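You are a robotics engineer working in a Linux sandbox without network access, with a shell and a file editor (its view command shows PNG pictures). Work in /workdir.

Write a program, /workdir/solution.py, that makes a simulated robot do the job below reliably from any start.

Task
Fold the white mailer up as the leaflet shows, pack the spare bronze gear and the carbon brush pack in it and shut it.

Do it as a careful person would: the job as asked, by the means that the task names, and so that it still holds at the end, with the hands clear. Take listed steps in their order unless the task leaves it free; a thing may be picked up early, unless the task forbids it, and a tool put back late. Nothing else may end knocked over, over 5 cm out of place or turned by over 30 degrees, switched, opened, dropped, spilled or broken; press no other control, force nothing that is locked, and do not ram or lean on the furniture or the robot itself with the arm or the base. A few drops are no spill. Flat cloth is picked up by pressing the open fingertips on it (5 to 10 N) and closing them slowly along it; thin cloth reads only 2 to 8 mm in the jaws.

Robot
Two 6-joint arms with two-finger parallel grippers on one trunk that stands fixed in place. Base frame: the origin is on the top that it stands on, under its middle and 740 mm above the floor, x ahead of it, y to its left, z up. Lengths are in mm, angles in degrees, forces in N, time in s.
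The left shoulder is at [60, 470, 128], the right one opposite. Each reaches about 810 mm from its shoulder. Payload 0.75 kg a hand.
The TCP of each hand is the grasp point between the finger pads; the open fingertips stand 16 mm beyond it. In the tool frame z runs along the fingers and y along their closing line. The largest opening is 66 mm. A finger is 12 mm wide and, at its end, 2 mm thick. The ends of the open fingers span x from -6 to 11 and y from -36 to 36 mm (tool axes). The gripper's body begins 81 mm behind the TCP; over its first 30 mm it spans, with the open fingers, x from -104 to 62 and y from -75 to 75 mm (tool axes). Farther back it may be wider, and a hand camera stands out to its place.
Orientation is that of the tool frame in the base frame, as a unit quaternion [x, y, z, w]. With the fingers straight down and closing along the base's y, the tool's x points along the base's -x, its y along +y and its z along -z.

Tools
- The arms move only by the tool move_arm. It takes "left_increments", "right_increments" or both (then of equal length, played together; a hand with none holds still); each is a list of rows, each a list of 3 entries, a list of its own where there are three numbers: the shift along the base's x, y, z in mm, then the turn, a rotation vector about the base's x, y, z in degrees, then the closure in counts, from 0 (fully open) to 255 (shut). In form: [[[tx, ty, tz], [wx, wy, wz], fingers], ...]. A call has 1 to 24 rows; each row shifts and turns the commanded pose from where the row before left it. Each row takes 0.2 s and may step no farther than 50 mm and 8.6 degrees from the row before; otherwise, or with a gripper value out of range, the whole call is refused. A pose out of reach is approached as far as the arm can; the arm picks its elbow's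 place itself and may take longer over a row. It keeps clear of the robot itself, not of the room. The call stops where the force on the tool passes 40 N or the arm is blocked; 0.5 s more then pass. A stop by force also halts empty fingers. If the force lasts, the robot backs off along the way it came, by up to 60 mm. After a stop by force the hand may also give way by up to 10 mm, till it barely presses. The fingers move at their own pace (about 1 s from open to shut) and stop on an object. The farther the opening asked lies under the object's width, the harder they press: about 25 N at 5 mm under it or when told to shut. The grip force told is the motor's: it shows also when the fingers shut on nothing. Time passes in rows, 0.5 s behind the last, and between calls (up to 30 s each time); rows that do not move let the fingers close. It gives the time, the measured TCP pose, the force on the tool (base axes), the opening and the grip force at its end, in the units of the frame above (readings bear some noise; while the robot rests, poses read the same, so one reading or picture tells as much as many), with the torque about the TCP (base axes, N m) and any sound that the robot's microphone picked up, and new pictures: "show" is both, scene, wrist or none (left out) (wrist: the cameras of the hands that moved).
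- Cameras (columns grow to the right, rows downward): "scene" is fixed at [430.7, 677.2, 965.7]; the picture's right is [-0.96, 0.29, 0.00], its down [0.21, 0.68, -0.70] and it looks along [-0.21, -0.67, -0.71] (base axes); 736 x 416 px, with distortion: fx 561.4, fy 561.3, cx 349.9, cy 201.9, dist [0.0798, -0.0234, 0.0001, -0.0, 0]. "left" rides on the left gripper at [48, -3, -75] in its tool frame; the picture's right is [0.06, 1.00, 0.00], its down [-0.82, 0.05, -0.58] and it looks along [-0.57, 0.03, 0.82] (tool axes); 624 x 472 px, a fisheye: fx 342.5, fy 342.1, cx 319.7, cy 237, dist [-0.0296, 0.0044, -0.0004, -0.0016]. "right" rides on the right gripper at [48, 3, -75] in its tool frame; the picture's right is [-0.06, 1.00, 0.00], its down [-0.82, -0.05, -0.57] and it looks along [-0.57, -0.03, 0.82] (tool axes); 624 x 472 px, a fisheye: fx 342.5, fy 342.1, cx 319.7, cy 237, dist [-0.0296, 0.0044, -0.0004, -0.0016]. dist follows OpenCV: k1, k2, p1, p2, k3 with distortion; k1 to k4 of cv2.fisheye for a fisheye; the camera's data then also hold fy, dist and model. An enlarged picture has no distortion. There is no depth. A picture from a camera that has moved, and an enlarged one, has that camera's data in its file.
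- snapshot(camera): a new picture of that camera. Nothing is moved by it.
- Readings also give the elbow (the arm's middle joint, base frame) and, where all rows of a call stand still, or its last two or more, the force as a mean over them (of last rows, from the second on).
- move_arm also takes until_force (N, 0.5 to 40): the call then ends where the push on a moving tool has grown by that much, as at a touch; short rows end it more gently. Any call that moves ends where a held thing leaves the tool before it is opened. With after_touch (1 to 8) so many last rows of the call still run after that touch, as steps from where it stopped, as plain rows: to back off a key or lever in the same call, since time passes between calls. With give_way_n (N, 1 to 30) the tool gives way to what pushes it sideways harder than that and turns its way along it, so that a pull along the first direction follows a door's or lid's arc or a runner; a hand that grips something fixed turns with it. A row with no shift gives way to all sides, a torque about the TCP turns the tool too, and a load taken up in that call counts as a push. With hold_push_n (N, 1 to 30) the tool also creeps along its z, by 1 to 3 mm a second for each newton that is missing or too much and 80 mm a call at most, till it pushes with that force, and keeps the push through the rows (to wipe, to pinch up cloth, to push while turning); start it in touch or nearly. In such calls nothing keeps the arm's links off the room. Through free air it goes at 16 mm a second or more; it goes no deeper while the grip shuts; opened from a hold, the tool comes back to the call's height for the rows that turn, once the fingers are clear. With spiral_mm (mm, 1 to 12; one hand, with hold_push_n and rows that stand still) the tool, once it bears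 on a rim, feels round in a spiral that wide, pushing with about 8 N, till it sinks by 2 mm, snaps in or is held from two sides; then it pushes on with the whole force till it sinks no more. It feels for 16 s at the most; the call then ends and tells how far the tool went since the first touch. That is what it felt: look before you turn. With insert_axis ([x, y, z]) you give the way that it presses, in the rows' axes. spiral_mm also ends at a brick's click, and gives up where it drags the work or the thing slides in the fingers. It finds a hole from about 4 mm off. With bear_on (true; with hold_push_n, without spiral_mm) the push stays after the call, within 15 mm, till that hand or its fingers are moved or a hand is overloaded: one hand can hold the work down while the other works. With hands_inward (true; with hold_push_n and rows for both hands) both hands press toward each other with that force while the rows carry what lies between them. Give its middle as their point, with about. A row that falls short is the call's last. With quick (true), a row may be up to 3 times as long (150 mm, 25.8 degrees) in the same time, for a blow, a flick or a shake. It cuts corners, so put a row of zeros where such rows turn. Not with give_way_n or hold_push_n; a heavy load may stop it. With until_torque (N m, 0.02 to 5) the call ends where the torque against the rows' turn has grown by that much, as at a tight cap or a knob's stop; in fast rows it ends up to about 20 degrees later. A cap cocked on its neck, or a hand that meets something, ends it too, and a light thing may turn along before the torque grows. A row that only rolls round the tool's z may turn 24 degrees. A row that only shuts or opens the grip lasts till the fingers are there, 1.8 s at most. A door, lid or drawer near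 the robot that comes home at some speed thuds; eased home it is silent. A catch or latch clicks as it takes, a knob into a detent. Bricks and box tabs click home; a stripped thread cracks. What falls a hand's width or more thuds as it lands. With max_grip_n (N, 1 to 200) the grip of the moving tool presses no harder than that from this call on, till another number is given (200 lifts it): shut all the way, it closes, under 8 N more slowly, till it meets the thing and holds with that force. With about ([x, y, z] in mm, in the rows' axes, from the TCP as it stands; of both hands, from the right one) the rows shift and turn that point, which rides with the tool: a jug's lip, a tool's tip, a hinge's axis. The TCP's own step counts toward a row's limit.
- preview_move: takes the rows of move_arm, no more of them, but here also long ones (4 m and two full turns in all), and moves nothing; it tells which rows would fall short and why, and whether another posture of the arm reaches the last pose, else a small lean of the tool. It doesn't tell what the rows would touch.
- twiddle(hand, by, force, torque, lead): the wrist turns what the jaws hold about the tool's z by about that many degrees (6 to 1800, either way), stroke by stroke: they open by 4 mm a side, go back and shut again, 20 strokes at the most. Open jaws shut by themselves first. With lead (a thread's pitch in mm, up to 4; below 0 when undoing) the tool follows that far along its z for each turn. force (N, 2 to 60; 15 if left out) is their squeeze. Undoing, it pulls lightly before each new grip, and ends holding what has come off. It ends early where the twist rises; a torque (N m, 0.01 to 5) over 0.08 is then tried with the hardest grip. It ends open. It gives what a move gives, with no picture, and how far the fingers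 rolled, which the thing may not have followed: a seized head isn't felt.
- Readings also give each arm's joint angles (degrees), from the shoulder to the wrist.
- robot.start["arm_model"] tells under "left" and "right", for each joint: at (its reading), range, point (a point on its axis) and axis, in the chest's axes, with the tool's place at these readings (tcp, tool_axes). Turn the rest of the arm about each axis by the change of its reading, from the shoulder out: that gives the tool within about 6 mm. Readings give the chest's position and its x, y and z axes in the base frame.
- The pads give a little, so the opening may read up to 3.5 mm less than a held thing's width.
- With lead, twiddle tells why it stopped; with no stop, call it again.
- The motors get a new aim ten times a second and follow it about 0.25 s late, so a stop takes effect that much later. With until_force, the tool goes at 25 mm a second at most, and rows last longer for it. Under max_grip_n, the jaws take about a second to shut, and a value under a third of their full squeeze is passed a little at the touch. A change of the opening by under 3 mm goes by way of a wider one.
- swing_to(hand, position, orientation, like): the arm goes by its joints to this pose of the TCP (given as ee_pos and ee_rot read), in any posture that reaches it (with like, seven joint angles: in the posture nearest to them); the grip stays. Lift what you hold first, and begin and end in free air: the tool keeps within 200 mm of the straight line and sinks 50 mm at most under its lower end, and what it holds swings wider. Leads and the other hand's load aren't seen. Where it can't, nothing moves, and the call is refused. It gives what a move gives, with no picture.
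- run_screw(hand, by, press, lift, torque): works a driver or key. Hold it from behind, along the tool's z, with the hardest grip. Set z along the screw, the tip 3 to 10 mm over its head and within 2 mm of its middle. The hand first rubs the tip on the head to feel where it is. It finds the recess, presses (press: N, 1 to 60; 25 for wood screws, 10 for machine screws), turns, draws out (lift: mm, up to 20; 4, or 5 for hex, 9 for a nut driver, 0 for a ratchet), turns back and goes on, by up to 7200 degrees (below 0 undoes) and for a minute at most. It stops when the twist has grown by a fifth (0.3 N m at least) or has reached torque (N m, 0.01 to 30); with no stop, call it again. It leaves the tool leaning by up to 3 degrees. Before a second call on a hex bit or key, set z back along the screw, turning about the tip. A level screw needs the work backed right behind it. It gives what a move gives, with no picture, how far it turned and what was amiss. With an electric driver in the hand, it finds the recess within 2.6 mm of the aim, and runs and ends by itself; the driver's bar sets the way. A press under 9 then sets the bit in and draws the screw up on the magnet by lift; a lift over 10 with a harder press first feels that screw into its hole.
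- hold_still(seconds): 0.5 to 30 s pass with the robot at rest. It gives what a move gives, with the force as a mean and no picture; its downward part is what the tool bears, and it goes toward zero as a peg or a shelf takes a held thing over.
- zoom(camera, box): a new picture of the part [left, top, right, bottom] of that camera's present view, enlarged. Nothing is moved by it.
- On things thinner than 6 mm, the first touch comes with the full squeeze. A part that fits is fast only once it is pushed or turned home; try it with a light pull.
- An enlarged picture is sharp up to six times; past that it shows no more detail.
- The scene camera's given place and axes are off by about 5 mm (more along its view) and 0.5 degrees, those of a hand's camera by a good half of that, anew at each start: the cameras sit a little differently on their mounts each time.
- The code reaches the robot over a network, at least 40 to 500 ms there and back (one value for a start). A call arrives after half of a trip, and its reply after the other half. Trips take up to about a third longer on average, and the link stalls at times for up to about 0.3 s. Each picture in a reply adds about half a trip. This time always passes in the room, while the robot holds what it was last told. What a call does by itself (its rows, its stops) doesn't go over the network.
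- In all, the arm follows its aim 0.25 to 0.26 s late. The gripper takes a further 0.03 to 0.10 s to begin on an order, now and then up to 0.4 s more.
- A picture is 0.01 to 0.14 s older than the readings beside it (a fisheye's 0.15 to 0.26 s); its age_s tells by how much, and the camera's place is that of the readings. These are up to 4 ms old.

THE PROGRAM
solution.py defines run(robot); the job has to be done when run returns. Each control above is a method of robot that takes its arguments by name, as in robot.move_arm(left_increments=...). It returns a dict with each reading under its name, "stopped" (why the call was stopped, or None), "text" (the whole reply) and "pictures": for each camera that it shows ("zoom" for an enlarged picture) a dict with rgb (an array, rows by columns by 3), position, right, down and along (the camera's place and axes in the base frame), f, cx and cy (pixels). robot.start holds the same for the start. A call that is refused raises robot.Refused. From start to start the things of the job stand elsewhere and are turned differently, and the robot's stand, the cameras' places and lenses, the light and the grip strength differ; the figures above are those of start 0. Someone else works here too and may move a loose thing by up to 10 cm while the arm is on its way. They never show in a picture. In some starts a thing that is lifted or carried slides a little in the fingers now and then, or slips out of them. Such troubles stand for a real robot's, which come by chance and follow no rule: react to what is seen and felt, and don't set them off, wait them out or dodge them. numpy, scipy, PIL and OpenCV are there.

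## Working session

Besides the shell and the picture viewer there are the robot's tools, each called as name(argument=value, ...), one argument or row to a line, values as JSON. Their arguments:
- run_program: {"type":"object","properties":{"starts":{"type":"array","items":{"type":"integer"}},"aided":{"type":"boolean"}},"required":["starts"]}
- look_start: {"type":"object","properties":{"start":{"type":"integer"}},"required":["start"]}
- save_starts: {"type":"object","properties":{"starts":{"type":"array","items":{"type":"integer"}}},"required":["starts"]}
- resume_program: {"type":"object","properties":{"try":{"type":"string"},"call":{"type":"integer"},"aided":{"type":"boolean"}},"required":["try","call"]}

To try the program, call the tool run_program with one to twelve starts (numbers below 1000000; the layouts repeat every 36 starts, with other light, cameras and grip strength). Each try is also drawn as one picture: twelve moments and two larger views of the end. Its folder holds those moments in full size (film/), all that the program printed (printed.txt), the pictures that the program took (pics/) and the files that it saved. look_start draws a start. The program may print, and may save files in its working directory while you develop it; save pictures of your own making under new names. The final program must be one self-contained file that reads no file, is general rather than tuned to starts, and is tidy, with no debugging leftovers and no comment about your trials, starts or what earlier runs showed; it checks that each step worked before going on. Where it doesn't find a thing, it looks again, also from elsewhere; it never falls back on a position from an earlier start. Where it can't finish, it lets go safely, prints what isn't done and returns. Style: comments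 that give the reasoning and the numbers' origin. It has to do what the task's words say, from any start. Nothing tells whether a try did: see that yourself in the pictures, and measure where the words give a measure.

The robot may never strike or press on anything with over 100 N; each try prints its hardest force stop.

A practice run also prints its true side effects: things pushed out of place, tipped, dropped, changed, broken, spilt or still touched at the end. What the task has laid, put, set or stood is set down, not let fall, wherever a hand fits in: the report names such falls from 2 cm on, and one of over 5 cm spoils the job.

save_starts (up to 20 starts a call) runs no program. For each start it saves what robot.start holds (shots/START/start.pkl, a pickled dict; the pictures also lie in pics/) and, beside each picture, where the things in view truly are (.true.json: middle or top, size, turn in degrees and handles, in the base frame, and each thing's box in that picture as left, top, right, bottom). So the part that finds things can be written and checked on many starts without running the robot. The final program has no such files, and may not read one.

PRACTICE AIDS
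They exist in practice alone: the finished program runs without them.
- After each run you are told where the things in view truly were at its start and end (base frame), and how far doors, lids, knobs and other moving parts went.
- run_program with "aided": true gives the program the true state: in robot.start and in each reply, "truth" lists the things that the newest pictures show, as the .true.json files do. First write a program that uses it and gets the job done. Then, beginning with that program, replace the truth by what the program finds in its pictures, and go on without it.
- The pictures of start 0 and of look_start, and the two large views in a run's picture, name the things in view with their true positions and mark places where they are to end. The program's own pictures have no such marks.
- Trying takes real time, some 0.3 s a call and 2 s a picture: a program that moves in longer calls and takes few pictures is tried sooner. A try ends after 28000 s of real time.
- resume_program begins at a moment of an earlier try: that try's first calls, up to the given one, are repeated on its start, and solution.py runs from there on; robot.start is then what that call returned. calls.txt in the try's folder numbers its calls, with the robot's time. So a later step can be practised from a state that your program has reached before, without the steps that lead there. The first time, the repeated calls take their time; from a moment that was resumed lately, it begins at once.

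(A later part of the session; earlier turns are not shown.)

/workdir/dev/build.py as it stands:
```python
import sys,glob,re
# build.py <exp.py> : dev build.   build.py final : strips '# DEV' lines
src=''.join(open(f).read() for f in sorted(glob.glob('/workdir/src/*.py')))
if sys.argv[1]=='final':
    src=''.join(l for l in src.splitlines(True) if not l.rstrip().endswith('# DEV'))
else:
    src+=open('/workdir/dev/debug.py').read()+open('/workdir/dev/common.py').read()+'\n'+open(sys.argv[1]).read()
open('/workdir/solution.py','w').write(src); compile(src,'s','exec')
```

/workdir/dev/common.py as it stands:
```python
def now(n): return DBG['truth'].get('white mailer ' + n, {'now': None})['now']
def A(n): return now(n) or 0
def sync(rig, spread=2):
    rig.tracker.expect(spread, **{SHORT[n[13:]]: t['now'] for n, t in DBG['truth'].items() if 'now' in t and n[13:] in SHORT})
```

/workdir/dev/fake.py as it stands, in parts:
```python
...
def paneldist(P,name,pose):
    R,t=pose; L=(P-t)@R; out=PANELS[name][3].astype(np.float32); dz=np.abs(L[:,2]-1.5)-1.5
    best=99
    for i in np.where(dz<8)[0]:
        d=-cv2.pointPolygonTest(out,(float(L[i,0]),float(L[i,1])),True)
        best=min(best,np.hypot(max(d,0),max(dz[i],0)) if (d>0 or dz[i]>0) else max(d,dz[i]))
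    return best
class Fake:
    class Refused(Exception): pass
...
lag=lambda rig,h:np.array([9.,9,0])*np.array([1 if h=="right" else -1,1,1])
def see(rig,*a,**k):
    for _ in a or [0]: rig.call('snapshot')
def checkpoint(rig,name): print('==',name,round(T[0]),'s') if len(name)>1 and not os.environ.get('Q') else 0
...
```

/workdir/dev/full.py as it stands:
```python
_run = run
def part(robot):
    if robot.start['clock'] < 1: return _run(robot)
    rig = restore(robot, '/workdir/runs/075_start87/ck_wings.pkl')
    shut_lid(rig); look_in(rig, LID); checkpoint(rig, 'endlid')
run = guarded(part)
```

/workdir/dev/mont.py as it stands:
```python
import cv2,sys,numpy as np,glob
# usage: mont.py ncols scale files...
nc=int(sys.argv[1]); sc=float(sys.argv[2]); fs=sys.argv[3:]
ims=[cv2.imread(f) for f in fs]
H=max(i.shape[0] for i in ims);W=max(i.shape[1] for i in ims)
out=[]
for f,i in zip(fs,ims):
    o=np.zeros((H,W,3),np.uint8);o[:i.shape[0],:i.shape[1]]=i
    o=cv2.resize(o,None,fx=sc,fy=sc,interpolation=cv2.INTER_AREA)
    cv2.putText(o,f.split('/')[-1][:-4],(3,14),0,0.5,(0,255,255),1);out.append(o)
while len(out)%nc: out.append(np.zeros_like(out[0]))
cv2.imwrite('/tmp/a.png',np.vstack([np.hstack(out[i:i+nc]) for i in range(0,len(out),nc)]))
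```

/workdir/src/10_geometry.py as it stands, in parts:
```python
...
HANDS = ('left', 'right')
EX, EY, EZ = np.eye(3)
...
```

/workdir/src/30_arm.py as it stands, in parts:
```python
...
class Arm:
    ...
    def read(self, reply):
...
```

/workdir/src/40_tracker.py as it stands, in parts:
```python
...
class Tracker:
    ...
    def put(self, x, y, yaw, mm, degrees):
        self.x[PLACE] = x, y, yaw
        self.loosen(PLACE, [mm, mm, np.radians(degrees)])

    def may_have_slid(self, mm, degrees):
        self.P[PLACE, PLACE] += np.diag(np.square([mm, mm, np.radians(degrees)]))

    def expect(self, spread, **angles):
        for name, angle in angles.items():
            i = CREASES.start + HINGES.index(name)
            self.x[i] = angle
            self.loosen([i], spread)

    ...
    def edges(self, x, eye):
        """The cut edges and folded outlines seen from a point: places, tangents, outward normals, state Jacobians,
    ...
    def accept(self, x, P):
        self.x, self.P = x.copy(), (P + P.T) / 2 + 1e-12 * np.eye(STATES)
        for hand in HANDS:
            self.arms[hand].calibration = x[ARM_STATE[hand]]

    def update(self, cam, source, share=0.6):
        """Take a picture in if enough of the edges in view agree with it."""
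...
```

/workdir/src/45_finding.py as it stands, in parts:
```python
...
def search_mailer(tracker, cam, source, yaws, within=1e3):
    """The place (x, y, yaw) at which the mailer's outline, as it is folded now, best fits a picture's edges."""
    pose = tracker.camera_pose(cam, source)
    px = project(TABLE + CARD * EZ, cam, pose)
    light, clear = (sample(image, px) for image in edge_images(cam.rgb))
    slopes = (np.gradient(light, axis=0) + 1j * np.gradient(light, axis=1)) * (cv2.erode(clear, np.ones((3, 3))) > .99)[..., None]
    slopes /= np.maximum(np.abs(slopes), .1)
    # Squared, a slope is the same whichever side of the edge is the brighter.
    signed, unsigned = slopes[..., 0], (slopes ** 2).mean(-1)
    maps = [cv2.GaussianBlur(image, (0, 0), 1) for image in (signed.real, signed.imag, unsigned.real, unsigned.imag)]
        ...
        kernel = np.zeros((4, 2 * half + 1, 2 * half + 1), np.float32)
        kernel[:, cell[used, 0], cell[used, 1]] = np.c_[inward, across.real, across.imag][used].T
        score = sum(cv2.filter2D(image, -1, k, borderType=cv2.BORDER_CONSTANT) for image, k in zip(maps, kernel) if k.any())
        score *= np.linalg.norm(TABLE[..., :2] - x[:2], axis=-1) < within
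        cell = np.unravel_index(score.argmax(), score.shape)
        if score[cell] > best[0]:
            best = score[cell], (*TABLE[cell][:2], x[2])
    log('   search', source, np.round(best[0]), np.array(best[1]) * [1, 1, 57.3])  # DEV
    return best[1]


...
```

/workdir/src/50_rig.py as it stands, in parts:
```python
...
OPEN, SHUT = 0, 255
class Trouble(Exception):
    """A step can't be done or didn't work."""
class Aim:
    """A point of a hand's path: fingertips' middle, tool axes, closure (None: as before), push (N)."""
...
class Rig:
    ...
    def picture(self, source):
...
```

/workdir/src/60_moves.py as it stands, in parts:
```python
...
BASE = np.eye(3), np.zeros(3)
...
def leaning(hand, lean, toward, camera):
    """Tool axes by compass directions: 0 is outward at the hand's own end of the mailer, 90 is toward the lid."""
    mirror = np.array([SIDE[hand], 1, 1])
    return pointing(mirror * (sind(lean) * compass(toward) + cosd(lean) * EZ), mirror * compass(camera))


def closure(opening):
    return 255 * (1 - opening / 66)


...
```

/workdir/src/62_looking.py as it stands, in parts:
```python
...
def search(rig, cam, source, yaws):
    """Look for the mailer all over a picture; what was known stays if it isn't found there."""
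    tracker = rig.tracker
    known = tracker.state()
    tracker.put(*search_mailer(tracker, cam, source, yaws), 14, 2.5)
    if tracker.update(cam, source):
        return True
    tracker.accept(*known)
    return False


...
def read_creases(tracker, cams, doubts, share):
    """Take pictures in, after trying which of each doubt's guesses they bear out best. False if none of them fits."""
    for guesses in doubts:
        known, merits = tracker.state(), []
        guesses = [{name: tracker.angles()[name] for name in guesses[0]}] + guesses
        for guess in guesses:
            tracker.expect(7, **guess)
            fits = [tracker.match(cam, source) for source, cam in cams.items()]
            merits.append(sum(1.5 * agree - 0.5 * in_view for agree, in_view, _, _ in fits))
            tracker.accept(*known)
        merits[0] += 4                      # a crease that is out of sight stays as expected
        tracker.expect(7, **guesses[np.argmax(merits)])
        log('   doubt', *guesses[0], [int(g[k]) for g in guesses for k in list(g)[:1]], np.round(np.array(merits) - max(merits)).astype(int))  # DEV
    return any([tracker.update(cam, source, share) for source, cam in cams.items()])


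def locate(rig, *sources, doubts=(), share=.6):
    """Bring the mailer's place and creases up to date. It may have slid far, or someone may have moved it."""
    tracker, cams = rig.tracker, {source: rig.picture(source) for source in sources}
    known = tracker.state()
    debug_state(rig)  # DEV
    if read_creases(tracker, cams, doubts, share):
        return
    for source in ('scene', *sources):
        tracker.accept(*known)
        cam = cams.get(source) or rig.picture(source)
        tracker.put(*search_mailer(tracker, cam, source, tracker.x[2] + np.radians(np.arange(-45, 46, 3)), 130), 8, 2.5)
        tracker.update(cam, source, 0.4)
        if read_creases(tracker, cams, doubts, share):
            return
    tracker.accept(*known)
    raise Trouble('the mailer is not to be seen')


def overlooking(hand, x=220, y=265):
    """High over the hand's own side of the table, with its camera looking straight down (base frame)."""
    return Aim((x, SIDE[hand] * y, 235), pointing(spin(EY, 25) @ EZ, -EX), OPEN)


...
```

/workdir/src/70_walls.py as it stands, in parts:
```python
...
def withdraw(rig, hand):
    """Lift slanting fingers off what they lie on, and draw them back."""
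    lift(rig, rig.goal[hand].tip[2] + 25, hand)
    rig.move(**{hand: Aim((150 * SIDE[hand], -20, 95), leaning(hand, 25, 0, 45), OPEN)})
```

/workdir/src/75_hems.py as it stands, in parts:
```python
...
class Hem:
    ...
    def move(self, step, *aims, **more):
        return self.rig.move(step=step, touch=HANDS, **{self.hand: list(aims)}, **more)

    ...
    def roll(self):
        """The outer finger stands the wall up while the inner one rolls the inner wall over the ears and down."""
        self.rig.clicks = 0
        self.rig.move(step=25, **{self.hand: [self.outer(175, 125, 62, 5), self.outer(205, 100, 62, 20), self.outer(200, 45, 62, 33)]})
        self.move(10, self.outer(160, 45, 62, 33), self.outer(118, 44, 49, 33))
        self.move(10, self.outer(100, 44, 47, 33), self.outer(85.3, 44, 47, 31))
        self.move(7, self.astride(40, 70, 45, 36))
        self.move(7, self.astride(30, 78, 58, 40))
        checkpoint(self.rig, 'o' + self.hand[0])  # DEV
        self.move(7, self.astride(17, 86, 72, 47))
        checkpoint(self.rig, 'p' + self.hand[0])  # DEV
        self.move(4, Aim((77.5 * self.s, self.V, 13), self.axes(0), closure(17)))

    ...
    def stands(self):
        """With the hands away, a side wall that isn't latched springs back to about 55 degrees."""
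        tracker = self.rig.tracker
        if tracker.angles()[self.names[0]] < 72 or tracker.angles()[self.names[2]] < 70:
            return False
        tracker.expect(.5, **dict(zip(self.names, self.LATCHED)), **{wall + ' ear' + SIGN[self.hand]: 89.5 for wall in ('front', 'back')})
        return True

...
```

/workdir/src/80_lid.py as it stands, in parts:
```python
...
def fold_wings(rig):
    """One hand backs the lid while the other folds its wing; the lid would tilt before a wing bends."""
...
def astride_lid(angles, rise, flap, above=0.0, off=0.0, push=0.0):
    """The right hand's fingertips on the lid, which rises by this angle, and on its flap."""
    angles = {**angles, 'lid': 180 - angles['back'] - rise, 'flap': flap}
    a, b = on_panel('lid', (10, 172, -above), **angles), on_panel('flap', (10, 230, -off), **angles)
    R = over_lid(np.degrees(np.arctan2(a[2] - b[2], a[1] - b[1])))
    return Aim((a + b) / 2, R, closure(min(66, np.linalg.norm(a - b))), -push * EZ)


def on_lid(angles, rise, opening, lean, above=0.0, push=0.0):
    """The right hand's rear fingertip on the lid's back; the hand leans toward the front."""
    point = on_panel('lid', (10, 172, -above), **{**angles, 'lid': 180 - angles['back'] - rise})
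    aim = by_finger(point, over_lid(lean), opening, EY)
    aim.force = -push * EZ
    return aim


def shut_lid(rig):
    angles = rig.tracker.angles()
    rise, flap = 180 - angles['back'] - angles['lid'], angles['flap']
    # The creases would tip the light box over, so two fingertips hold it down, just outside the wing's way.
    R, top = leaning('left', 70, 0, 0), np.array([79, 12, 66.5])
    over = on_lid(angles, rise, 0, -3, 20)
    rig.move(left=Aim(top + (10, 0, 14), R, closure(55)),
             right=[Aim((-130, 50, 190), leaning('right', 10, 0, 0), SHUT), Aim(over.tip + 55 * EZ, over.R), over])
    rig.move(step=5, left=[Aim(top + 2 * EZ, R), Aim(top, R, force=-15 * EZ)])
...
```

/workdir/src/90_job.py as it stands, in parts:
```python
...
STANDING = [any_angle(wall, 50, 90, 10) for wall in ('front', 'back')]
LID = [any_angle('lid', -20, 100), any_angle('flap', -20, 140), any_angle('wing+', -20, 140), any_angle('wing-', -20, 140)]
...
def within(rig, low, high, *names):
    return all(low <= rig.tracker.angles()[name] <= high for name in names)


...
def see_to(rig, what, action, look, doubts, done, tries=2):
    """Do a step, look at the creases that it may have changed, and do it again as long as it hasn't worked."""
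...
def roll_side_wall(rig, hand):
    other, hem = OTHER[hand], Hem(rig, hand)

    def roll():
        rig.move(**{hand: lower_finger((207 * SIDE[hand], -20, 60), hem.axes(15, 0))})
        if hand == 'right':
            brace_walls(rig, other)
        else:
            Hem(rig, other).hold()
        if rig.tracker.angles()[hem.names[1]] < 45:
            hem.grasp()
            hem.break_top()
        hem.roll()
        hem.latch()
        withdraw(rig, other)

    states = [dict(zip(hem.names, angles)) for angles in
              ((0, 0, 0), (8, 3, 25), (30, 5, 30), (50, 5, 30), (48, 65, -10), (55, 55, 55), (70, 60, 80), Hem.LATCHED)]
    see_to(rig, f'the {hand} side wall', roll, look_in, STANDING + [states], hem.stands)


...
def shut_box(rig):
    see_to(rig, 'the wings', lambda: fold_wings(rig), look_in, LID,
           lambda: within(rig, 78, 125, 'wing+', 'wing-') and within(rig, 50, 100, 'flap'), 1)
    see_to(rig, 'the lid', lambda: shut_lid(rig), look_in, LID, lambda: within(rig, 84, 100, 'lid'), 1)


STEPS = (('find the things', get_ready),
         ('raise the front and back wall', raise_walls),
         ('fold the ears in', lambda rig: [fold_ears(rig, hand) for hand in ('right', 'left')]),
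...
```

```bash
cd /workdir; grep -v "^   doubt\|== check" runs/079_start87/log.txt | cut -c1-200 | head -24; python3 dev/mont.py 2 0.7 $(ls runs/079_start87/pics/*zoom.png | tail -4)
```

```text
#358 813s/18 L[88.2 10.2 81.4] e[-0.8 -1.8  0.9] F[3 6 4] w55.1 R[  8.8  80.5 122.7] e[-1.2 -0.2  1. ] F[1 0 4] | M(222,3,1) y86 t0 front=85 fe+=89 o+=90 t+=84 t-=95 back=85 i+=95 be+=89 w+=96 lid=1 f
#359 816s/24 L[81.1 13.6 64.1] e[ 2.1  1.6 -2.4] F[ 0  0 26] w55.1 | t+=88 i+=92
#360 820s/36 R[ 11.8 -16.2 114.7] e[1.8 1.8 1.4] F[-10   3  -1] w53.2 | back=91 lid=42 flap=70
#361 see zoom | M(223,3,1) y86 t0
#362 823s/46 R[ 11.3 -18.8 106.2] e[ 1.3 -9.7  3.6] F[-8  2  1] w34.6 | M(222,3,1) y86 t0 lid=48 flap=107
#363 see zoom | 
#364 827s/57 R[ 10.1 -30.   71.5] e[ 0.1 -8.4 -1.1] F[-7  4  2] w34.6 | fe-=89 lid=71 flap=112
#365 see zoom | 
#366 829s/63 R[  9.1 -30.7  74.5] e[-0.9 -5.7  2. ] F[10 -9  0] w38.4 | lid=69 flap=105
#367 831s/68 R[ 11.7 -27.9  76.5] e[1.7 4.9 1.7] F[10 -5  2] w48.6 | flap=101
#368 833s/71 R[ 11.6 -33.7  75.9] e[1.6 6.9 0.4] F[10 -4  1] w60.8 | lid=75 flap=99
#369 834s/74 R[ 11.1 -37.5  66.1] e[ 1.1  7.3 -3.8] F[0 2 6] | lid=86 flap=93
#370 835s/77 R[ 10.2 -40.7  64.4] e[ 0.2  4.6 -2.7] F[12 -6 -1] | lid=90 flap=90
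#371 836s/80 R[  9.7 -41.   63.3] e[-0.3  4.4 -0.4] F[11 -4  2] | lid=92 flap=88
#372 837s/82 R[  9.9 -41.   63.1] e[-0.1  4.4  2.7] F[-7  3 17] | 
#373 see zoom | 
#374 841s/91 R[ 12.1 -43.7 130.7] e[2.1 1.7 0.4] F[ 3  0 -6] | M(223,3,1) y86 t0
#375 844s/97 R[-149.9  -21.3  129.9] e[ 0.1 -1.3 -0.1] F[ 9 -5 -1] | o-=90
#376 846s/100 L[79.5 12.6 92.1] e[0.5 0.6 0.6] F[ 1  0 -8] w55.1 | 
#377 849s/103 L[149.2 -19.9  95. ] e[-0.8  0.1  0. ] F[ 6  7 -2] | i-=84 be-=89
#378 850s/105 L[159.5 -19.4  95.3] e[-0.5  0.6  0.3] F[-9 -9 -1] R[-161.2  -20.5   94.1] e[-1.2 -0.5 -0.9] F[1 0 4] | 
#381 match left 118/199 BAD (234.0,6.6) y86.8 sd[3.1 3.1] front=85~0 back=87~0 lid=94~7 flap=88~7 fe+=89~0 be+=90~0 o+=87~0 t+=82~3 i+=87~2 w+=90~7 fe-=89~0 be-=90~0 o-=87~0 t-=84~3 i-=87~2 w-=90~7 | 
#381 match right 111/168 ok (233.4,6.1) y85.9 sd[1.1 1. ] front=85~0 back=87~0 lid=94~0 flap=88~7 fe+=89~0 be+=90~0 o+=87~0 t+=82~3 i+=86~2 w+=90~7 fe-=89~0 be-=90~0 o-=87~0 t-=84~3 i-=87~2 w-=90~7 | 
#382 see zoom | 
```

```bash
cd /workdir; awk '/checkpoint hr/{f=1} f' runs/076_start120/log.txt | grep "NOTE\|match\|doubt\|checkpoint\|search\|!" | cut -c1-250 | head -16; sed -n '/^class Tracker/,$p' src/40_tracker.py
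```

```text
== checkpoint hr call 225 470s M(225,16) y89 back=93 front=76 be-=89 fe-=89 i-=-15 w-=72 o-=42 t-=102 be+=110 fe+=68
   ! stopped in row 2 (right hand): the force on the tool passed its limit at 40 N (the readings are from after the stop); the commanded pose is now the measured one
NOTE the right side wall stopped in row 2 (right hand): the force on the tool passed its limit at 40 N (the readings are from after the stop); the commanded pose is now the measured one
   doubt front [82, 50, 60, 70, 80, 90] [ -7 -12 -14 -16 -16   0]
   doubt back [93, 50, 60, 70, 80, 90] [ -45  -61    0 -186 -172 -184]
   doubt outer- top- inner- [2, 0, 8, 30, 50, 48, 55, 70, 89] [-190 -190  -28 -197 -150    0 -150 -164 -141]
#242 match left 132/192 ok (235.0,35.0) y97.4 sd[1.2 1.1] front=71~0 back=59~1 fe+=94~1 be+=86~1 w+=-4~1 fe-=93~0 be-=89~1 o-=46~4 t-=66~5 i-=-9~5 w-=141~2 | 
#242 match right 82/140 BAD (235.4,35.5) y97.5 sd[1.2 1.1] front=72~0 back=61~1 fe+=94~1 be+=85~1 w+=-4~1 fe-=93~0 be-=89~1 o-=34~4 t-=68~5 i-=-8~5 w-=139~2 | 
== checkpoint right_side_wall call 243 503s M(238,36) y98 back=76 front=72 be-=87 fe-=89 i-=3 w-=47 o-=32 t-=60 lid=-4 be+=82 fe+=90
NOTE the right side wall a finger has slipped off its ear
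   doubt front [86, 50, 60, 70, 80, 90] [  0 -27 -10 -12  -6   0]
   doubt back [86, 50, 60, 70, 80, 90] [-10 -58 -49 -10   0  -8]
   doubt outer- top- inner- [45, 0, 8, 30, 50, 48, 55, 70, 89] [ -4 -56 -56 -68 -28  -6 -18 -24   0]
#256 match left 170/214 ok (244.0,31.7) y96.9 sd[1.1 1. ] front=72~0 back=81~0 fe+=94~1 be+=86~1 w+=-4~1 fe-=93~0 be-=89~1 o-=114~3 t-=80~5 i-=86~5 w-=141~2 | 
#256 match right 58/149 BAD (244.4,31.8) y97.0 sd[1.1 1. ] front=72~0 back=81~0 fe+=94~1 be+=86~1 w+=-4~1 fe-=93~0 be-=89~1 o-=114~3 t-=80~5 i-=86~5 w-=140~2 | 
== checkpoint right_side_wall call 257 537s M(247,30) y97 back=80 front=71 be-=87 fe-=89 i-=3 w-=47 o-=31 t-=60 lid=-4 be+=82 fe+=89
class Tracker:
    def __init__(self, arms):
        self.arms = arms
        self.x = np.zeros(STATES)
        spread = np.zeros(STATES)
        for hand in HANDS:
            self.x[ARM_STATE[hand]], spread[ARM_STATE[hand]] = ARM_MEAN, ARM_SPREAD
        spread[SCENE_STATE] = np.r_[[6.0] * 3, np.radians([0.5] * 3)]
        self.P = np.diag(spread ** 2)
        self.loosen(CREASES, 1e-3)

    def loosen(self, index, spread):
        """Forget what is known of some states, down to this spread."""
        index = np.arange(STATES)[index]
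        self.P[index, :] = self.P[:, index] = 0
        self.P[index, index] = np.square(spread)

    def put(self, x, y, yaw, mm, degrees):
        self.x[PLACE] = x, y, yaw
        self.loosen(PLACE, [mm, mm, np.radians(degrees)])

    def may_have_slid(self, mm, degrees):
        self.P[PLACE, PLACE] += np.diag(np.square([mm, mm, np.radians(degrees)]))

    def expect(self, spread, **angles):
        for name, angle in angles.items():
            i = CREASES.start + HINGES.index(name)
            self.x[i] = angle
            self.loosen([i], spread)

    def frame(self, x=None):
        x = self.x if x is None else x
        return turn(EZ, x[2]), np.array([x[0], x[1], 0.0])

    def angles(self, x=None):
        return dict(zip(HINGES, (self.x if x is None else x)[CREASES]))

    def camera_pose(self, cam, source, x=None):
        """True pose of a picture's camera; states beyond the filter's own are this picture's joint play."""
        x = self.x if x is None else x
        if source == 'scene':
            return cam.p + x[SCENE_STATE][:3], exp_rot(x[SCENE_STATE][3:]) @ cam.R
        arm, c = self.arms[source], x[ARM_STATE[source]]
        play = x[STATES:] if len(x) > STATES else 0.0
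        p0, R0 = arm.forward(cam.q)[:2]
        p, R = arm.forward(cam.q + arm.error(cam.q, c) + play)[:2]
        return p + R @ (R0.T @ (cam.p - p0) + c[10:13]), R @ exp_rot(c[13:]) @ R0.T @ cam.R

    def camera_twists(self, cam, source, x):
        """Shift (about the origin) and turn of the camera for a unit change of each state."""
        out = np.zeros((len(x), 6))
        p = self.camera_pose(cam, source, x)[0]
        if source == 'scene':
            mount, first = np.eye(3), SCENE_STATE.start
        else:
            arm, first = self.arms[source], ARM_STATE[source].start
            _, mount, _, axes, points = arm.forward(cam.q + arm.error(cam.q, x[ARM_STATE[source]]))
            joints = np.c_[np.cross(points, axes), axes]
            out[first:first + 6] = out[STATES:] = joints
            out[first + 6:first + 10] = (joints * arm.load(cam.q)[:, None])[1:5]
            first += 10
        out[first:first + 3, :3] = mount.T
        out[first + 3:first + 6] = np.c_[np.cross(p, mount.T), mount.T]
        return out

    def edges(self, x, eye):
        """The cut edges and folded outlines seen from a point: places, tangents, outward normals, state Jacobians,
        and their kinds. Card that lies flat is BRIGHT against anything; standing, it may be in the shade but is still
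        PLAIN to see; in front of other card it may be FAINT."""
        M, origin = self.frame(x)
        poses = {n: (M @ R, M @ t + origin) for n, (R, t) in panel_poses(self.angles(x)).items()}
        parts, names = [], list(poses)
        for i, (name, (R, t)) in enumerate(poses.items()):
            e = CUT_EDGES[name]
            height = CARD if (R.T @ (eye - t))[2] > CARD / 2 else 0.0       # of the face toward the camera
            at, normal = np.c_[e[:, :2], np.full(len(e), height)] @ R.T + t, e[:, 2:] @ R[:, :2].T
            ray = (eye - at) / np.linalg.norm(eye - at, axis=1, keepdims=True)
            part = np.c_[at, normal, np.cross(normal, R[:, 2]), np.full((len(e), 2), i), (ray * normal).sum(1) > .3]
            parts.append(part[np.abs(ray @ R[:, 2]) > 0.15])
            if name != 'floor':
                # A crease is an outline where both its panels lie to the same side of the line of sight.
                parent, (at, into), axis = PANELS[name][0], CREASE_LINES[name], R @ PANELS[name][2]
                at = at @ R.T + t
                side = np.cross(axis, eye - at)
                side /= np.linalg.norm(side, axis=1, keepdims=True)
                a, b = side @ R @ into, -side @ poses[parent][0] @ into
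                normal = -np.sign(a + b)[:, None] * side
                part = np.c_[at + CARD / 2 * normal, normal, np.tile([*axis, i, names.index(parent), 0], (len(at), 1))]
                parts.append(part[a * b > 0.02])
        points, normals, tangents, owners, cut = np.split(np.vstack(parts), [3, 6, 9, 11], axis=1)
        ray, owner = eye - points, owners[:, 0]
        seen, backed = np.ones(len(points), bool), np.zeros(len(points), bool)
        for i, (name, (R, t)) in enumerate(poses.items()):
            local, to_eye = (points - t) @ R, ray @ R
            along = (CARD / 2 - local[:, 2]) / np.where(np.abs(to_eye[:, 2]) < 1e-6, 1e-6, to_eye[:, 2])
            hit = (owners != i).all(1) & (sample(*panel_mask(name, local[:, :2] + along[:, None] * to_eye[:, :2])) > 0)
            seen &= ~(hit & (along > 0) & (along < 1))
            backed |= hit & (along <= 0)
        J = np.zeros((len(points), 3, CREASES.stop))
        J[:, 0, 0] = J[:, 1, 1] = 1
        J[:, :, 2] = np.cross(EZ, points - origin)
        for i, name in enumerate(PANELS):
            while name != 'floor':
                parent, at, axis = PANELS[name][:3]
                R, t = poses[name]
                J[owner == i, :, CREASES.start + HINGES.index(name)] = np.radians(
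                    np.cross(R @ axis, points[owner == i] - R @ at - t))
                name = parent
        level = np.array([R[2, 2] > 0.8 for R, _ in poses.values()])[owner.astype(int)]
        kinds = np.where(backed & (cut[:, 0] == 0), FAINT, np.where(level, BRIGHT, PLAIN))
        return points[seen], tangents[seen], normals[seen], J[seen], kinds[seen]

    def linearise(self, cam, source, x):
        """Pixel places and pixel normals of the visible edges, and how the states shift them along these."""
        pose = self.camera_pose(cam, source, x)
        points, tangents, normals, J, kinds = self.edges(x, pose[0])
        px = cam.project(points, pose)
        D = np.stack([cam.project(points + .1 * e, pose) - px for e in np.eye(3)], -1) / .1
        across = np.einsum('nij,nj->ni', D, tangents)[:, ::-1] * [1, -1]
        across /= np.linalg.norm(across, axis=1, keepdims=True) + 1e-9
        g = np.einsum('ni,nij->nj', across, D)
        sense = np.sign((g * normals).sum(1))[:, None]
        across, g = across * sense, g * sense
        H = -np.c_[g, np.cross(points, g)] @ self.camera_twists(cam, source, x).T
        H[:, :CREASES.stop] = np.einsum('nj,njk->nk', g, J)
        inside = (px > 0).all(1) & (px < cam.rgb.shape[1::-1]).all(1) & ((points - pose[0]) @ pose[1][:, 2] > 15)
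        return px[inside], across[inside], H[inside], kinds[inside]

    def match(self, cam, source, seed=0):
        """Fit the states to one picture. Returns (edge points that agree, edge points in view, x, P)."""
        light, clear = edge_images(cam.rgb)
        x0, P0 = self.x, self.P
        if source != 'scene':
            x0 = np.r_[x0, np.zeros(6)]
            P0 = np.block([[P0, np.zeros((STATES, 6))], [np.zeros((6, STATES)), np.diag(JOINT_PLAY ** 2)]])
        values, vectors = np.linalg.eigh(P0 / np.outer(*[np.sqrt(np.diag(P0))] * 2))
        root = np.sqrt(np.diag(P0))[:, None] * vectors * np.sqrt(np.maximum(values, 0))
        # y is the change of the states in units of their spread, so its prior is the unit normal.
        y, rng = np.zeros(len(x0)), np.random.default_rng(seed)
        px, across, H, kinds = self.linearise(cam, source, x0)
        if len(px) < 15:
            return 0, 0, self.x, self.P
        reach = 2.5 * np.percentile(np.linalg.norm(H @ root, axis=1), 90)
        while reach > 8:
            # Too unsure for nearest-edge matching: try many likely states against the blurred picture.
            G = H @ root
            _, size, modes = np.linalg.svd(G, full_matrices=False)
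            size = size[:8] / np.sqrt(len(px))
            tries = rng.normal(size=(2500, len(size))) * np.minimum(1.2, reach / 2.5 / size) @ modes[:len(size)]
            tries[0] = 0
            s = np.arange(-int(2 * reach), int(2 * reach) + 1.0)
            gain = step_profiles(cv2.GaussianBlur(light, (0, 0), reach / 14), clear, px, across, kinds, s, reach / 8)
            shift = np.clip(np.rint(tries @ G.T - s[0]), 0, len(s) - 1).astype(int)
            score = np.clip(gain, -.1, .3)[np.arange(len(px)), shift].sum(1) - .3 * ((y + tries) ** 2).sum(1)
            y = y + tries[np.argmax(score)]
            px, across, H, kinds = self.linearise(cam, source, x0 + root @ y)
            if len(px) < 15:
                return 0, 0, self.x, self.P
            reach *= 0.55
        for reach in (8, 6, 4, 3, 2):
            s = np.arange(-reach - 1, reach + 1.1, .5)
            gain = step_profiles(light, clear, px, across, kinds, s, .5) * np.exp(-.5 * (s / reach) ** 2)
            k, i = gain[:, 1:-1].argmax(1) + 1, np.arange(len(px))
            a, b, c = gain[i, k - 1], gain[i, k], gain[i, k + 1]
            offset = s[k] + .25 * np.clip((a - c) / (a - 2 * b + c - 1e-9), -2, 2)
            in_view = sample(clear, px) > .9
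            found = in_view & (b > .04)
            G, r, step = (H @ root)[found], offset[found], np.zeros(len(y))
            for _ in range(6):
                # Neighbouring points err together, so each counts as good to 1.5 px only.
                w = 1 / (1 + ((r - G @ step) / (.15 * reach + .2)) ** 2) / 1.5 ** 2
                A = G.T @ (G * w[:, None]) + np.eye(len(y))
                step = np.linalg.solve(A, G.T @ (w * r) - y)
            y = y + step
            fits = np.abs(r - G @ step) < 1
            agree, expected = int(fits.sum()), int((in_view & (kinds != FAINT)).sum() + (fits & (kinds[found] == FAINT)).sum())
            if reach > 2:
                px, across, H, kinds = self.linearise(cam, source, x0 + root @ y)
                if len(px) < 15:
                    return 0, 0, self.x, self.P
        P = root @ np.linalg.solve(A, root.T)
        return agree, expected, (x0 + root @ y)[:STATES], P[:STATES, :STATES]

    def see_fingers(self, cam, hand):
        """The open fingers' outline shows how the camera truly sits on the hand."""
        p, R = self.arms[hand].forward(cam.q)[:2]
        pose = R.T @ (cam.p - p), R.T @ cam.R
        light = np.log(cv2.GaussianBlur(cam.rgb.max(2).astype(np.float32), (0, 0), .8) + 15)
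        across = (cam.project(RIM + .1 * RIM_WAY, pose) - cam.project(RIM, pose))[:, ::-1] * [1, -1]
        across /= np.linalg.norm(across, axis=1, keepdims=True)
        shift = np.zeros(3)
        for count, mm, half in ((9, 1.0, 3.0), (4, .25, 1.5), (4, .08, 1.0)):
            tries = shift + mm * (np.indices([2 * count + 1] * 3).reshape(3, -1).T - count)
            px = cam.project(RIM - tries[:, None], pose)
            score = np.clip(sample(light, px - half * across) - sample(light, px + half * across), -.3, .8).mean(1)
            shift = tries[score.argmax()]
        if score.max() < 0.25:
            return False
        H = np.zeros((3, STATES))
        H[:, ARM_STATE[hand].stop - 6:ARM_STATE[hand].stop] = np.c_[np.eye(3), -skew(TIP - pose[0])]
        gain = self.P @ H.T @ np.linalg.inv(H @ self.P @ H.T + 0.3 ** 2 * np.eye(3))
        self.accept(self.x + gain @ (shift - H @ self.x), self.P - gain @ H @ self.P)
        log(hand, 'fingers', shift, score.max())  # DEV
        return True

    def state(self):
        return self.x.copy(), self.P.copy()

    def accept(self, x, P):
        self.x, self.P = x.copy(), (P + P.T) / 2 + 1e-12 * np.eye(STATES)
        for hand in HANDS:
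            self.arms[hand].calibration = x[ARM_STATE[hand]]

    def update(self, cam, source, share=0.6):
        """Take a picture in if enough of the edges in view agree with it."""
        agree, in_view, x, P = max((self.match(cam, source, seed) for seed in range(2)), key=lambda m: m[0])
        good = agree >= max(15, share * in_view)
        if good:
            self.accept(x, P)
        debug_match(self, cam, source, agree, in_view, good, x)  # DEV
        return good


MASK_ORIGIN = np.array([-215.0, -115.0])    # a corner beyond the flat blank; the masks have 1 px per mm
MASKS = {}
for _name, _panel in PANELS.items():
    MASKS[_name] = cv2.fillPoly(np.zeros((376, 431), np.uint8), [np.rint(_panel[3] - MASK_ORIGIN).astype(np.int32)], 1)


def panel_mask(name, points):
    return MASKS[name], points - MASK_ORIGIN


def edge_images(rgb):
    """The weakest colour channel (only white card is bright in it) with the strongest, and where the black robot isn't."""
    light = rgb.min(2).astype(np.float32)
    dark = (rgb.max(2) < 0.3 * np.percentile(light, 97)).astype(np.uint8)
    dark = cv2.dilate(cv2.morphologyEx(dark, cv2.MORPH_OPEN, np.ones((9, 9))), np.ones((7, 7)))
    clear = np.zeros_like(light)
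    clear[3:-3, 3:-3] = 1 - dark[3:-3, 3:-3]
    return np.log(cv2.GaussianBlur(np.dstack([light, rgb.max(2)]), (0, 0), 0.7) + 20), clear


def step_profiles(light, clear, px, across, kinds, s, half):
    """How much of an edge the picture shows at offsets s along each edge point's normal."""
    inner = px[:, None] + (s - half)[None, :, None] * across[:, None]
    outer = px[:, None] + (s + half)[None, :, None] * across[:, None]
    step = sample(light, inner) - sample(light, outer)
    return np.where(kinds[:, None] == BRIGHT, step[..., 0], np.abs(step).max(-1)) * sample(clear, inner) * sample(clear, outer)
```

```bash
cd /workdir; ls runs/079_start87 runs/079_start87/pics | tr '\n' ' '; ls runs/075_start87/m*.jpg | tail -22 | tr '\n' ' '; grep "match" runs/075_start87/log.txt | tail -22 | cut -c1-60; python3 dev/mont.py 2 1 runs/079_start87/m381_*.jpg $(ls runs/075_start87/m*left.jpg | tail -2); cat dev/off.py
```

```text
runs/079_start87: calls.txt ck_endlid.pkl ck_p.pkl ck_q.pkl ck_r.pkl ck_s.pkl film film.png log.txt m381_left.jpg m381_right.jpg pics printed.txt q380.npy q381.npy rec.pkl solution.py x381.pkl  runs/079_start87/pics: 408_zoom.json 408_zoom.png 412_zoom.json 412_zoom.png 414_zoom.json 414_zoom.png 416_zoom.json 416_zoom.png 425_zoom.json 425_zoom.png 432_left.json 432_left.png 433_right.json 433_right.png 434_zoom.json 434_zoom.png runs/075_start87/m159_left.jpg runs/075_start87/m159_right.jpg runs/075_start87/m175_left.jpg runs/075_start87/m175_right.jpg runs/075_start87/m192_left.jpg runs/075_start87/m192_right.jpg runs/075_start87/m199_right.jpg runs/075_start87/m207_right.jpg runs/075_start87/m239_left.jpg runs/075_start87/m239_right.jpg runs/075_start87/m246_left.jpg runs/075_start87/m254_left.jpg runs/075_start87/m285_left.jpg runs/075_start87/m285_right.jpg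 runs/075_start87/m308_left.jpg runs/075_start87/m308_right.jpg runs/075_start87/m331_left.jpg runs/075_start87/m331_right.jpg runs/075_start87/m356_left.jpg runs/075_start87/m356_right.jpg runs/075_start87/m376_left.jpg runs/075_start87/m376_right.jpg #159 match left 242/292 ok (217.9,5.2) y89.6 sd[1.1 1. ] fro
#159 match right 235/262 ok (218.3,5.0) y89.6 sd[0.8 0.8] fr
#175 match left 180/198 ok (219.6,5.2) y89.5 sd[1.2 1. ] fro
#175 match right 202/226 ok (220.4,5.3) y89.8 sd[0.9 0.8] fr
#192 match left 189/213 ok (219.9,5.6) y89.3 sd[1.2 1. ] fro
#192 match right 189/214 ok (220.9,5.1) y89.6 sd[0.8 0.8] fr
#199 match right 61/67 ok (219.8,5.0) y89.6 sd[1.1 1. ] fron
#207 match right 58/66 ok (219.7,4.6) y89.7 sd[1.1 1.1] fron
#239 match left 146/183 ok (222.1,5.4) y89.5 sd[1.2 1. ] fro
#239 match right 110/140 ok (222.6,5.3) y89.6 sd[0.9 0.9] fr
#246 match left 48/64 ok (222.6,5.0) y89.8 sd[1. 1.] front=8
#254 match left 36/58 ok (223.9,5.1) y89.5 sd[1.1 1.2] front
#285 match left 150/167 ok (222.5,3.5) y89.8 sd[1.2 1.2] fro
#285 match right 121/153 ok (222.6,4.0) y90.0 sd[0.8 0.9] fr
#308 match left 150/175 ok (223.1,6.0) y90.5 sd[1.1 1. ] fro
#308 match right 121/145 ok (223.2,6.4) y90.6 sd[0.8 0.9] fr
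#331 match left 153/178 ok (222.9,5.9) y90.4 sd[1. 1.] front
#331 match right 125/155 ok (223.1,6.2) y90.4 sd[0.8 0.8] fr
#356 match left 126/139 ok (227.6,1.7) y86.2 sd[1.2 1. ] fro
#356 match right 134/151 ok (227.7,2.1) y86.2 sd[0.8 0.9] fr
#376 match left 119/172 ok (237.2,-3.8) y88.6 sd[1.2 1.1] fr
#376 match right 79/161 BAD (236.5,-2.6) y88.4 sd[1.2 1.1] f
# offline helpers: exec the library, load a checkpoint
import glob,os,pickle,sys
os.chdir('/tmp')
exec(''.join(open(f).read() for f in sorted(glob.glob('/workdir/src/*.py')))+open('/workdir/dev/debug.py').read()+open('/workdir/dev/common.py').read())
class FR:
    def __init__(s,n=32): s.start=pickle.load(open(f'/workdir/shots/{n}/start.pkl','rb'))
import json
def loadcam(p,rig=None,h=None):
    c=json.load(open(p[:-4]+'.json')); c['rgb']=cv2.imread(p)[:,:,::-1].copy(); cam=Camera(c)
    if h:   # joint angles from the camera's pose
        arm=rig.arms[h]; st=rig.robot.start; c0=Camera(st['pictures'][h]); a0=Arm(st,h); p0,R0=a0.forward(a0.q)[:2]
        Rm=R0.T@c0.R; pm=R0.T@(c0.p-p0); R=cam.R@Rm.T; p=cam.p-R@pm; q=arm.q.copy()
        for i in range(60):
            p1,R1,J=arm.forward(q)[:3]; W=np.array([1,1,1,200,200,200.]); J=J*W[:,None]
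            d=np.linalg.solve(J.T@J+4*np.eye(6),J.T@(W*np.r_[p-p1,log_rot(R@R1.T)])); q+=d*min(1,.3/(abs(d).max()+1e-12))
        cam.q=q
    return cam
def runcam(run,n,src):
    cam=loadcam(runpics(run)[n]); cam.q=np.load(f'/workdir/runs/{run}/q{n:03d}.npy')
    return cam
def runpics(run):
    qs=sorted(int(os.path.basename(f)[1:-4]) for f in glob.glob(f'/workdir/runs/{run}/q*.npy'))
    ps=sorted((f for f in glob.glob(f'/workdir/runs/{run}/pics/*.png') if f.endswith(('left.png','right.png')) and '/000_' not in f),key=lambda f:int(os.path.basename(f).split('_')[0]))
    return dict(zip(qs,ps))
def runrig(run,n=None,ck='cal'):
    rig=restore(FR(0),sorted(glob.glob(f'/workdir/runs/{run}/ck_*.pkl'))[0])
    if n: rig.tracker.accept(*pickle.load(open(f'/workdir/runs/{run}/x{n:03d}.pkl','rb')))
    return rig
```

View /tmp/a.png

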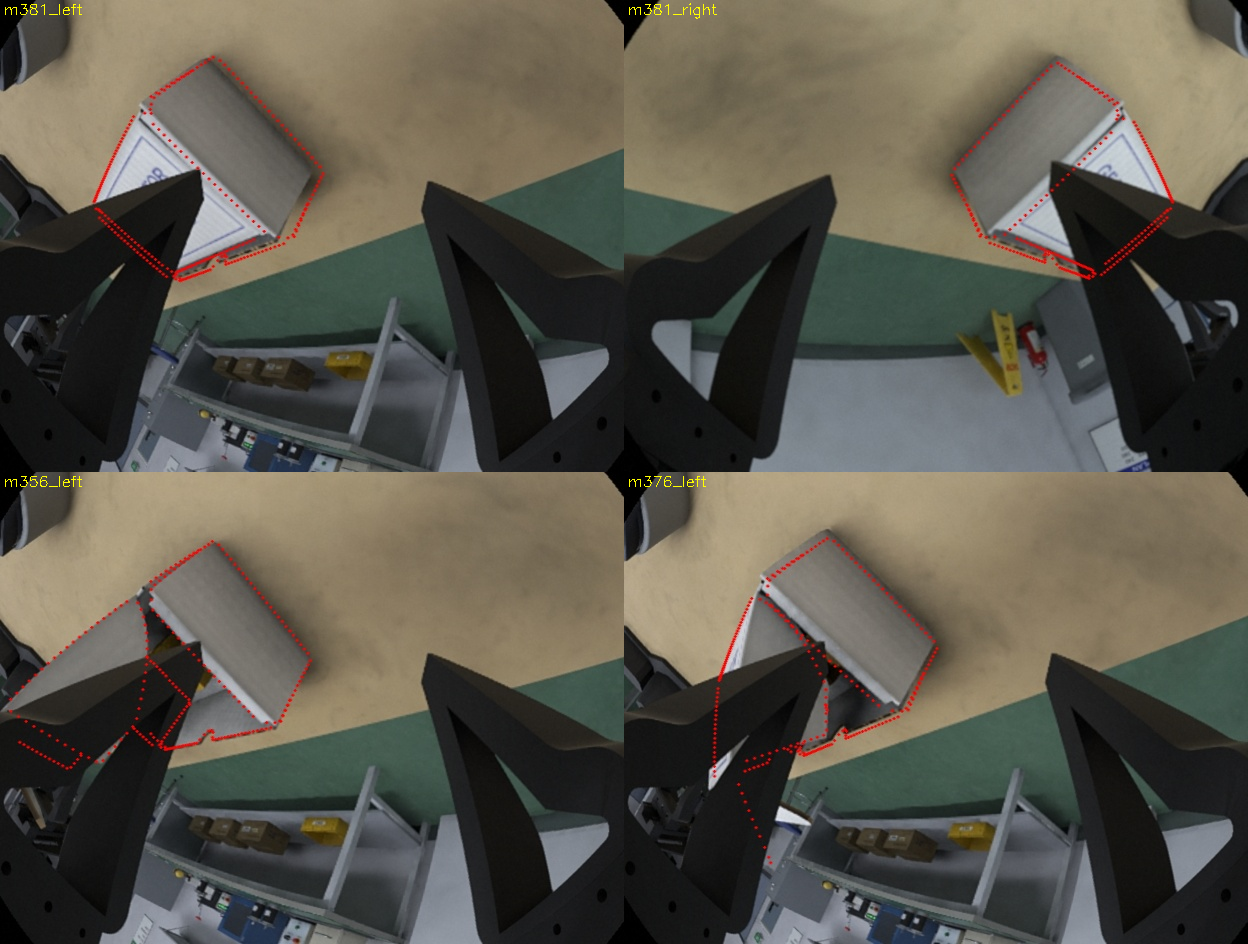

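```bash
cd /workdir; cat > dev/ed.py <<'E'
def sub(f,a,b,n=1):
    f='/workdir/src/'+[g for g in __import__('os').listdir('/workdir/src') if g.startswith(f)][0]
    s=open(f).read(); assert s.count(a)>=1,(f,a); open(f,'w').write(s.replace(a,b) if n==0 else s.replace(a,b,n))
E
python3 - <<'E'
exec(open('/workdir/dev/ed.py').read())
sub('45','''    """The place (x, y, yaw) at which the mailer's outline, as it is folded now, best fits a picture's edges."""''','''    """How well the mailer's outline, as it is folded now, fits a picture's edges at best, and where (x, y, yaw)."""''')
sub('45','    return best[1]\n','    return best\n')
sub('62','search_mailer(tracker, cam, source, yaws), 14, 2.5)','search_mailer(tracker, cam, source, yaws)[1], 14, 2.5)')
sub('62','''False if none of them fits."""''','''Returns the cameras that agree."""''')
sub('62','return any([tracker.update(cam, source, share) for source, cam in cams.items()])','return [source for source, cam in cams.items() if tracker.update(cam, source, share)]')
sub('62','''    if read_creases(tracker, cams, doubts, share):
        return
    for source in ('scene', *sources):
        tracker.accept(*known)
        cam = cams.get(source) or rig.picture(source)
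        tracker.put(*search_mailer(tracker, cam, source, tracker.x[2] + np.radians(np.arange(-45, 46, 3)), 130), 8, 2.5)
        tracker.update(cam, source, 0.4)
        if read_creases(tracker, cams, doubts, share):
            return
    tracker.accept(*known)
    raise Trouble('the mailer is not to be seen')
''','''    rig.witnesses = read_creases(tracker, cams, doubts, share)
    for source in ('scene', *sources):
        if rig.witnesses:
            return
        cam, finds = cams.get(source) or rig.picture(source), []
        for guess in [{}] + (doubts[0] if doubts else []):
            tracker.accept(*known)
            tracker.expect(7, **guess)
            finds.append((*search_mailer(tracker, cam, source, tracker.x[2] + np.radians(np.arange(-45, 46, 3)), 130), guess))
        _, place, guess = max(finds, key=lambda find: find[0])
        tracker.accept(*known)
        tracker.expect(7, **guess)
        tracker.put(*place, 8, 2.5)
        tracker.update(cam, source, 0.4)
        rig.witnesses = read_creases(tracker, cams, doubts, share - .1)
    if not rig.witnesses:
        tracker.accept(*known)
        raise Trouble('the mailer is not to be seen')
''')
sub('50',"    clicks = 0\n","    clicks = 0\n    witnesses = ()                          # the cameras that agreed at the last look\n")
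sub('75','''        """With the hands away, a side wall that isn't latched springs back to about 55 degrees."""
        tracker = self.rig.tracker
        if tracker.angles()[self.names[0]] < 72 or tracker.angles()[self.names[2]] < 70:
            return False
''','''        """The tab clicks as it latches. Else the pictures must tell: an unlatched wall springs back to about 55 degrees."""
        tracker = self.rig.tracker
        outer, _, inner = (tracker.angles()[name] for name in self.names)
        if not (self.rig.clicks or self.hand in self.rig.witnesses and 72 < outer < 100 and inner > 70):
            return False
''')
sub('90',"    def roll():\n","    def roll():\n        rig.clicks = 0\n")
sub('90',"STANDING + [states]","[states] + STANDING")
sub('90','''    see_to(rig, 'the wings', lambda: fold_wings(rig), look_in, LID,
           lambda: within(rig, 78, 125, 'wing+', 'wing-') and within(rig, 50, 100, 'flap'), 1)
    see_to(rig, 'the lid', lambda: shut_lid(rig), look_in, LID, lambda: within(rig, 84, 100, 'lid'), 1)
''','''    see_to(rig, 'the wings', lambda: fold_wings(rig), look_in, LID,
           lambda: within(rig, 78, 125, 'wing+', 'wing-') and within(rig, 50, 100, 'flap'))
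    sprung = [{'lid': lid, 'flap': 65} for lid in range(0, 61, 15)]
    see_to(rig, 'the lid', lambda: shut_lid(rig), look_in, [sprung + [{'lid': 78, 'flap': 95}, {'lid': 91, 'flap': 88}]],
           lambda: within(rig, 85, 100, 'lid'))
    rig.move(frame=BASE, **{hand: overlooking(hand) for hand in HANDS})
''')
s=open('/workdir/src/80_lid.py').read()
s=s[:s.index('def shut_lid')]+'''def tuck_flap_in(rig, angles, rise):
    """Push the lid half down, bend the flap under between the fingers, and lower it behind the front wall."""
    rig.move(step=10, touch=HANDS, right=[on_lid(angles, r, 0, lean, above) for r, lean, above in
                                          ((rise, -5, 8), (75, -15, 3), (60, -25, 1), (44, -33, 0)) if 44 <= r <= max(rise, 44)]
             + [on_lid(angles, 43, 50, -33), astride_lid(angles, 45, angles['flap'], 0, 5)])
    rig.move(step=5, touch=HANDS, right=[astride_lid(angles, 45, flap) for flap in (80, 96, 114)])
    checkpoint(rig, 'q')  # DEV
    rig.move(step=4, touch=HANDS, right=[astride_lid(angles, r, 114, push=2) for r in (38, 32, 27, 23, 20)])
    see(rig, 'zoom', w=110)  # DEV
    rig.move(step=6, touch=HANDS, right=[on_lid(angles, *place, push=2) for place in ((19, 38, 30), (17, 48, 12), (13, 60, 0))])


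def shut_lid(rig):
    angles = rig.tracker.angles()
    rise = 180 - angles['back'] - angles['lid']
    # The creases would tip the light box over, so two fingertips hold it down, just outside the wing's way.
    R, top = leaning('left', 70, 0, 0), np.array([79, 12, 66.5])
    over = on_lid(angles, rise, 0, -3, 20)
    rig.move(left=Aim(top + (10, 0, 14), R, closure(55)),
             right=[Aim((-130, 50, 190), leaning('right', 10, 0, 0), SHUT), Aim(over.tip + 55 * EZ, over.R), over])
    rig.move(step=5, left=[Aim(top + 2 * EZ, R), Aim(top, R, force=-15 * EZ)])
    checkpoint(rig, 'p')  # DEV
    if rise > 20:
        tuck_flap_in(rig, angles, rise)
    for rise in (8, 4, 0, -3):
        rig.move(step=6, touch=HANDS, right=on_lid(angles, rise, 66, -3, push=3))
        if rig.lag('right')[2] < -4:        # it is down, or something is in its way
            break
    see(rig, 'zoom', w=110)  # DEV
    checkpoint(rig, 's')  # DEV
    goal = rig.goal['right']
    rig.move(step=8, frame=BASE, right=[Aim(goal.tip + up * EZ, goal.R) for up in (6, 25, 70)])
    rig.move(right=Aim((-150, -20, 130), leaning('right', 25, 0, 45)))
    withdraw(rig, 'left')
    rig.tracker.expect(2, back=91, lid=91, flap=88)
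    rig.tracker.may_have_slid(3, 2)
'''
open('/workdir/src/80_lid.py','w').write(s)
E
python3 dev/build.py dev/full.py; Q=1 python3 dev/fake.py 13 | tail -3; Q=1 EDGE=405 python3 dev/fake.py 13 | tail -1; cp -r src bak/src_080
```

```text
The mailer is folded, packed and shut.
time 598
NOTE done
NOTE done
```

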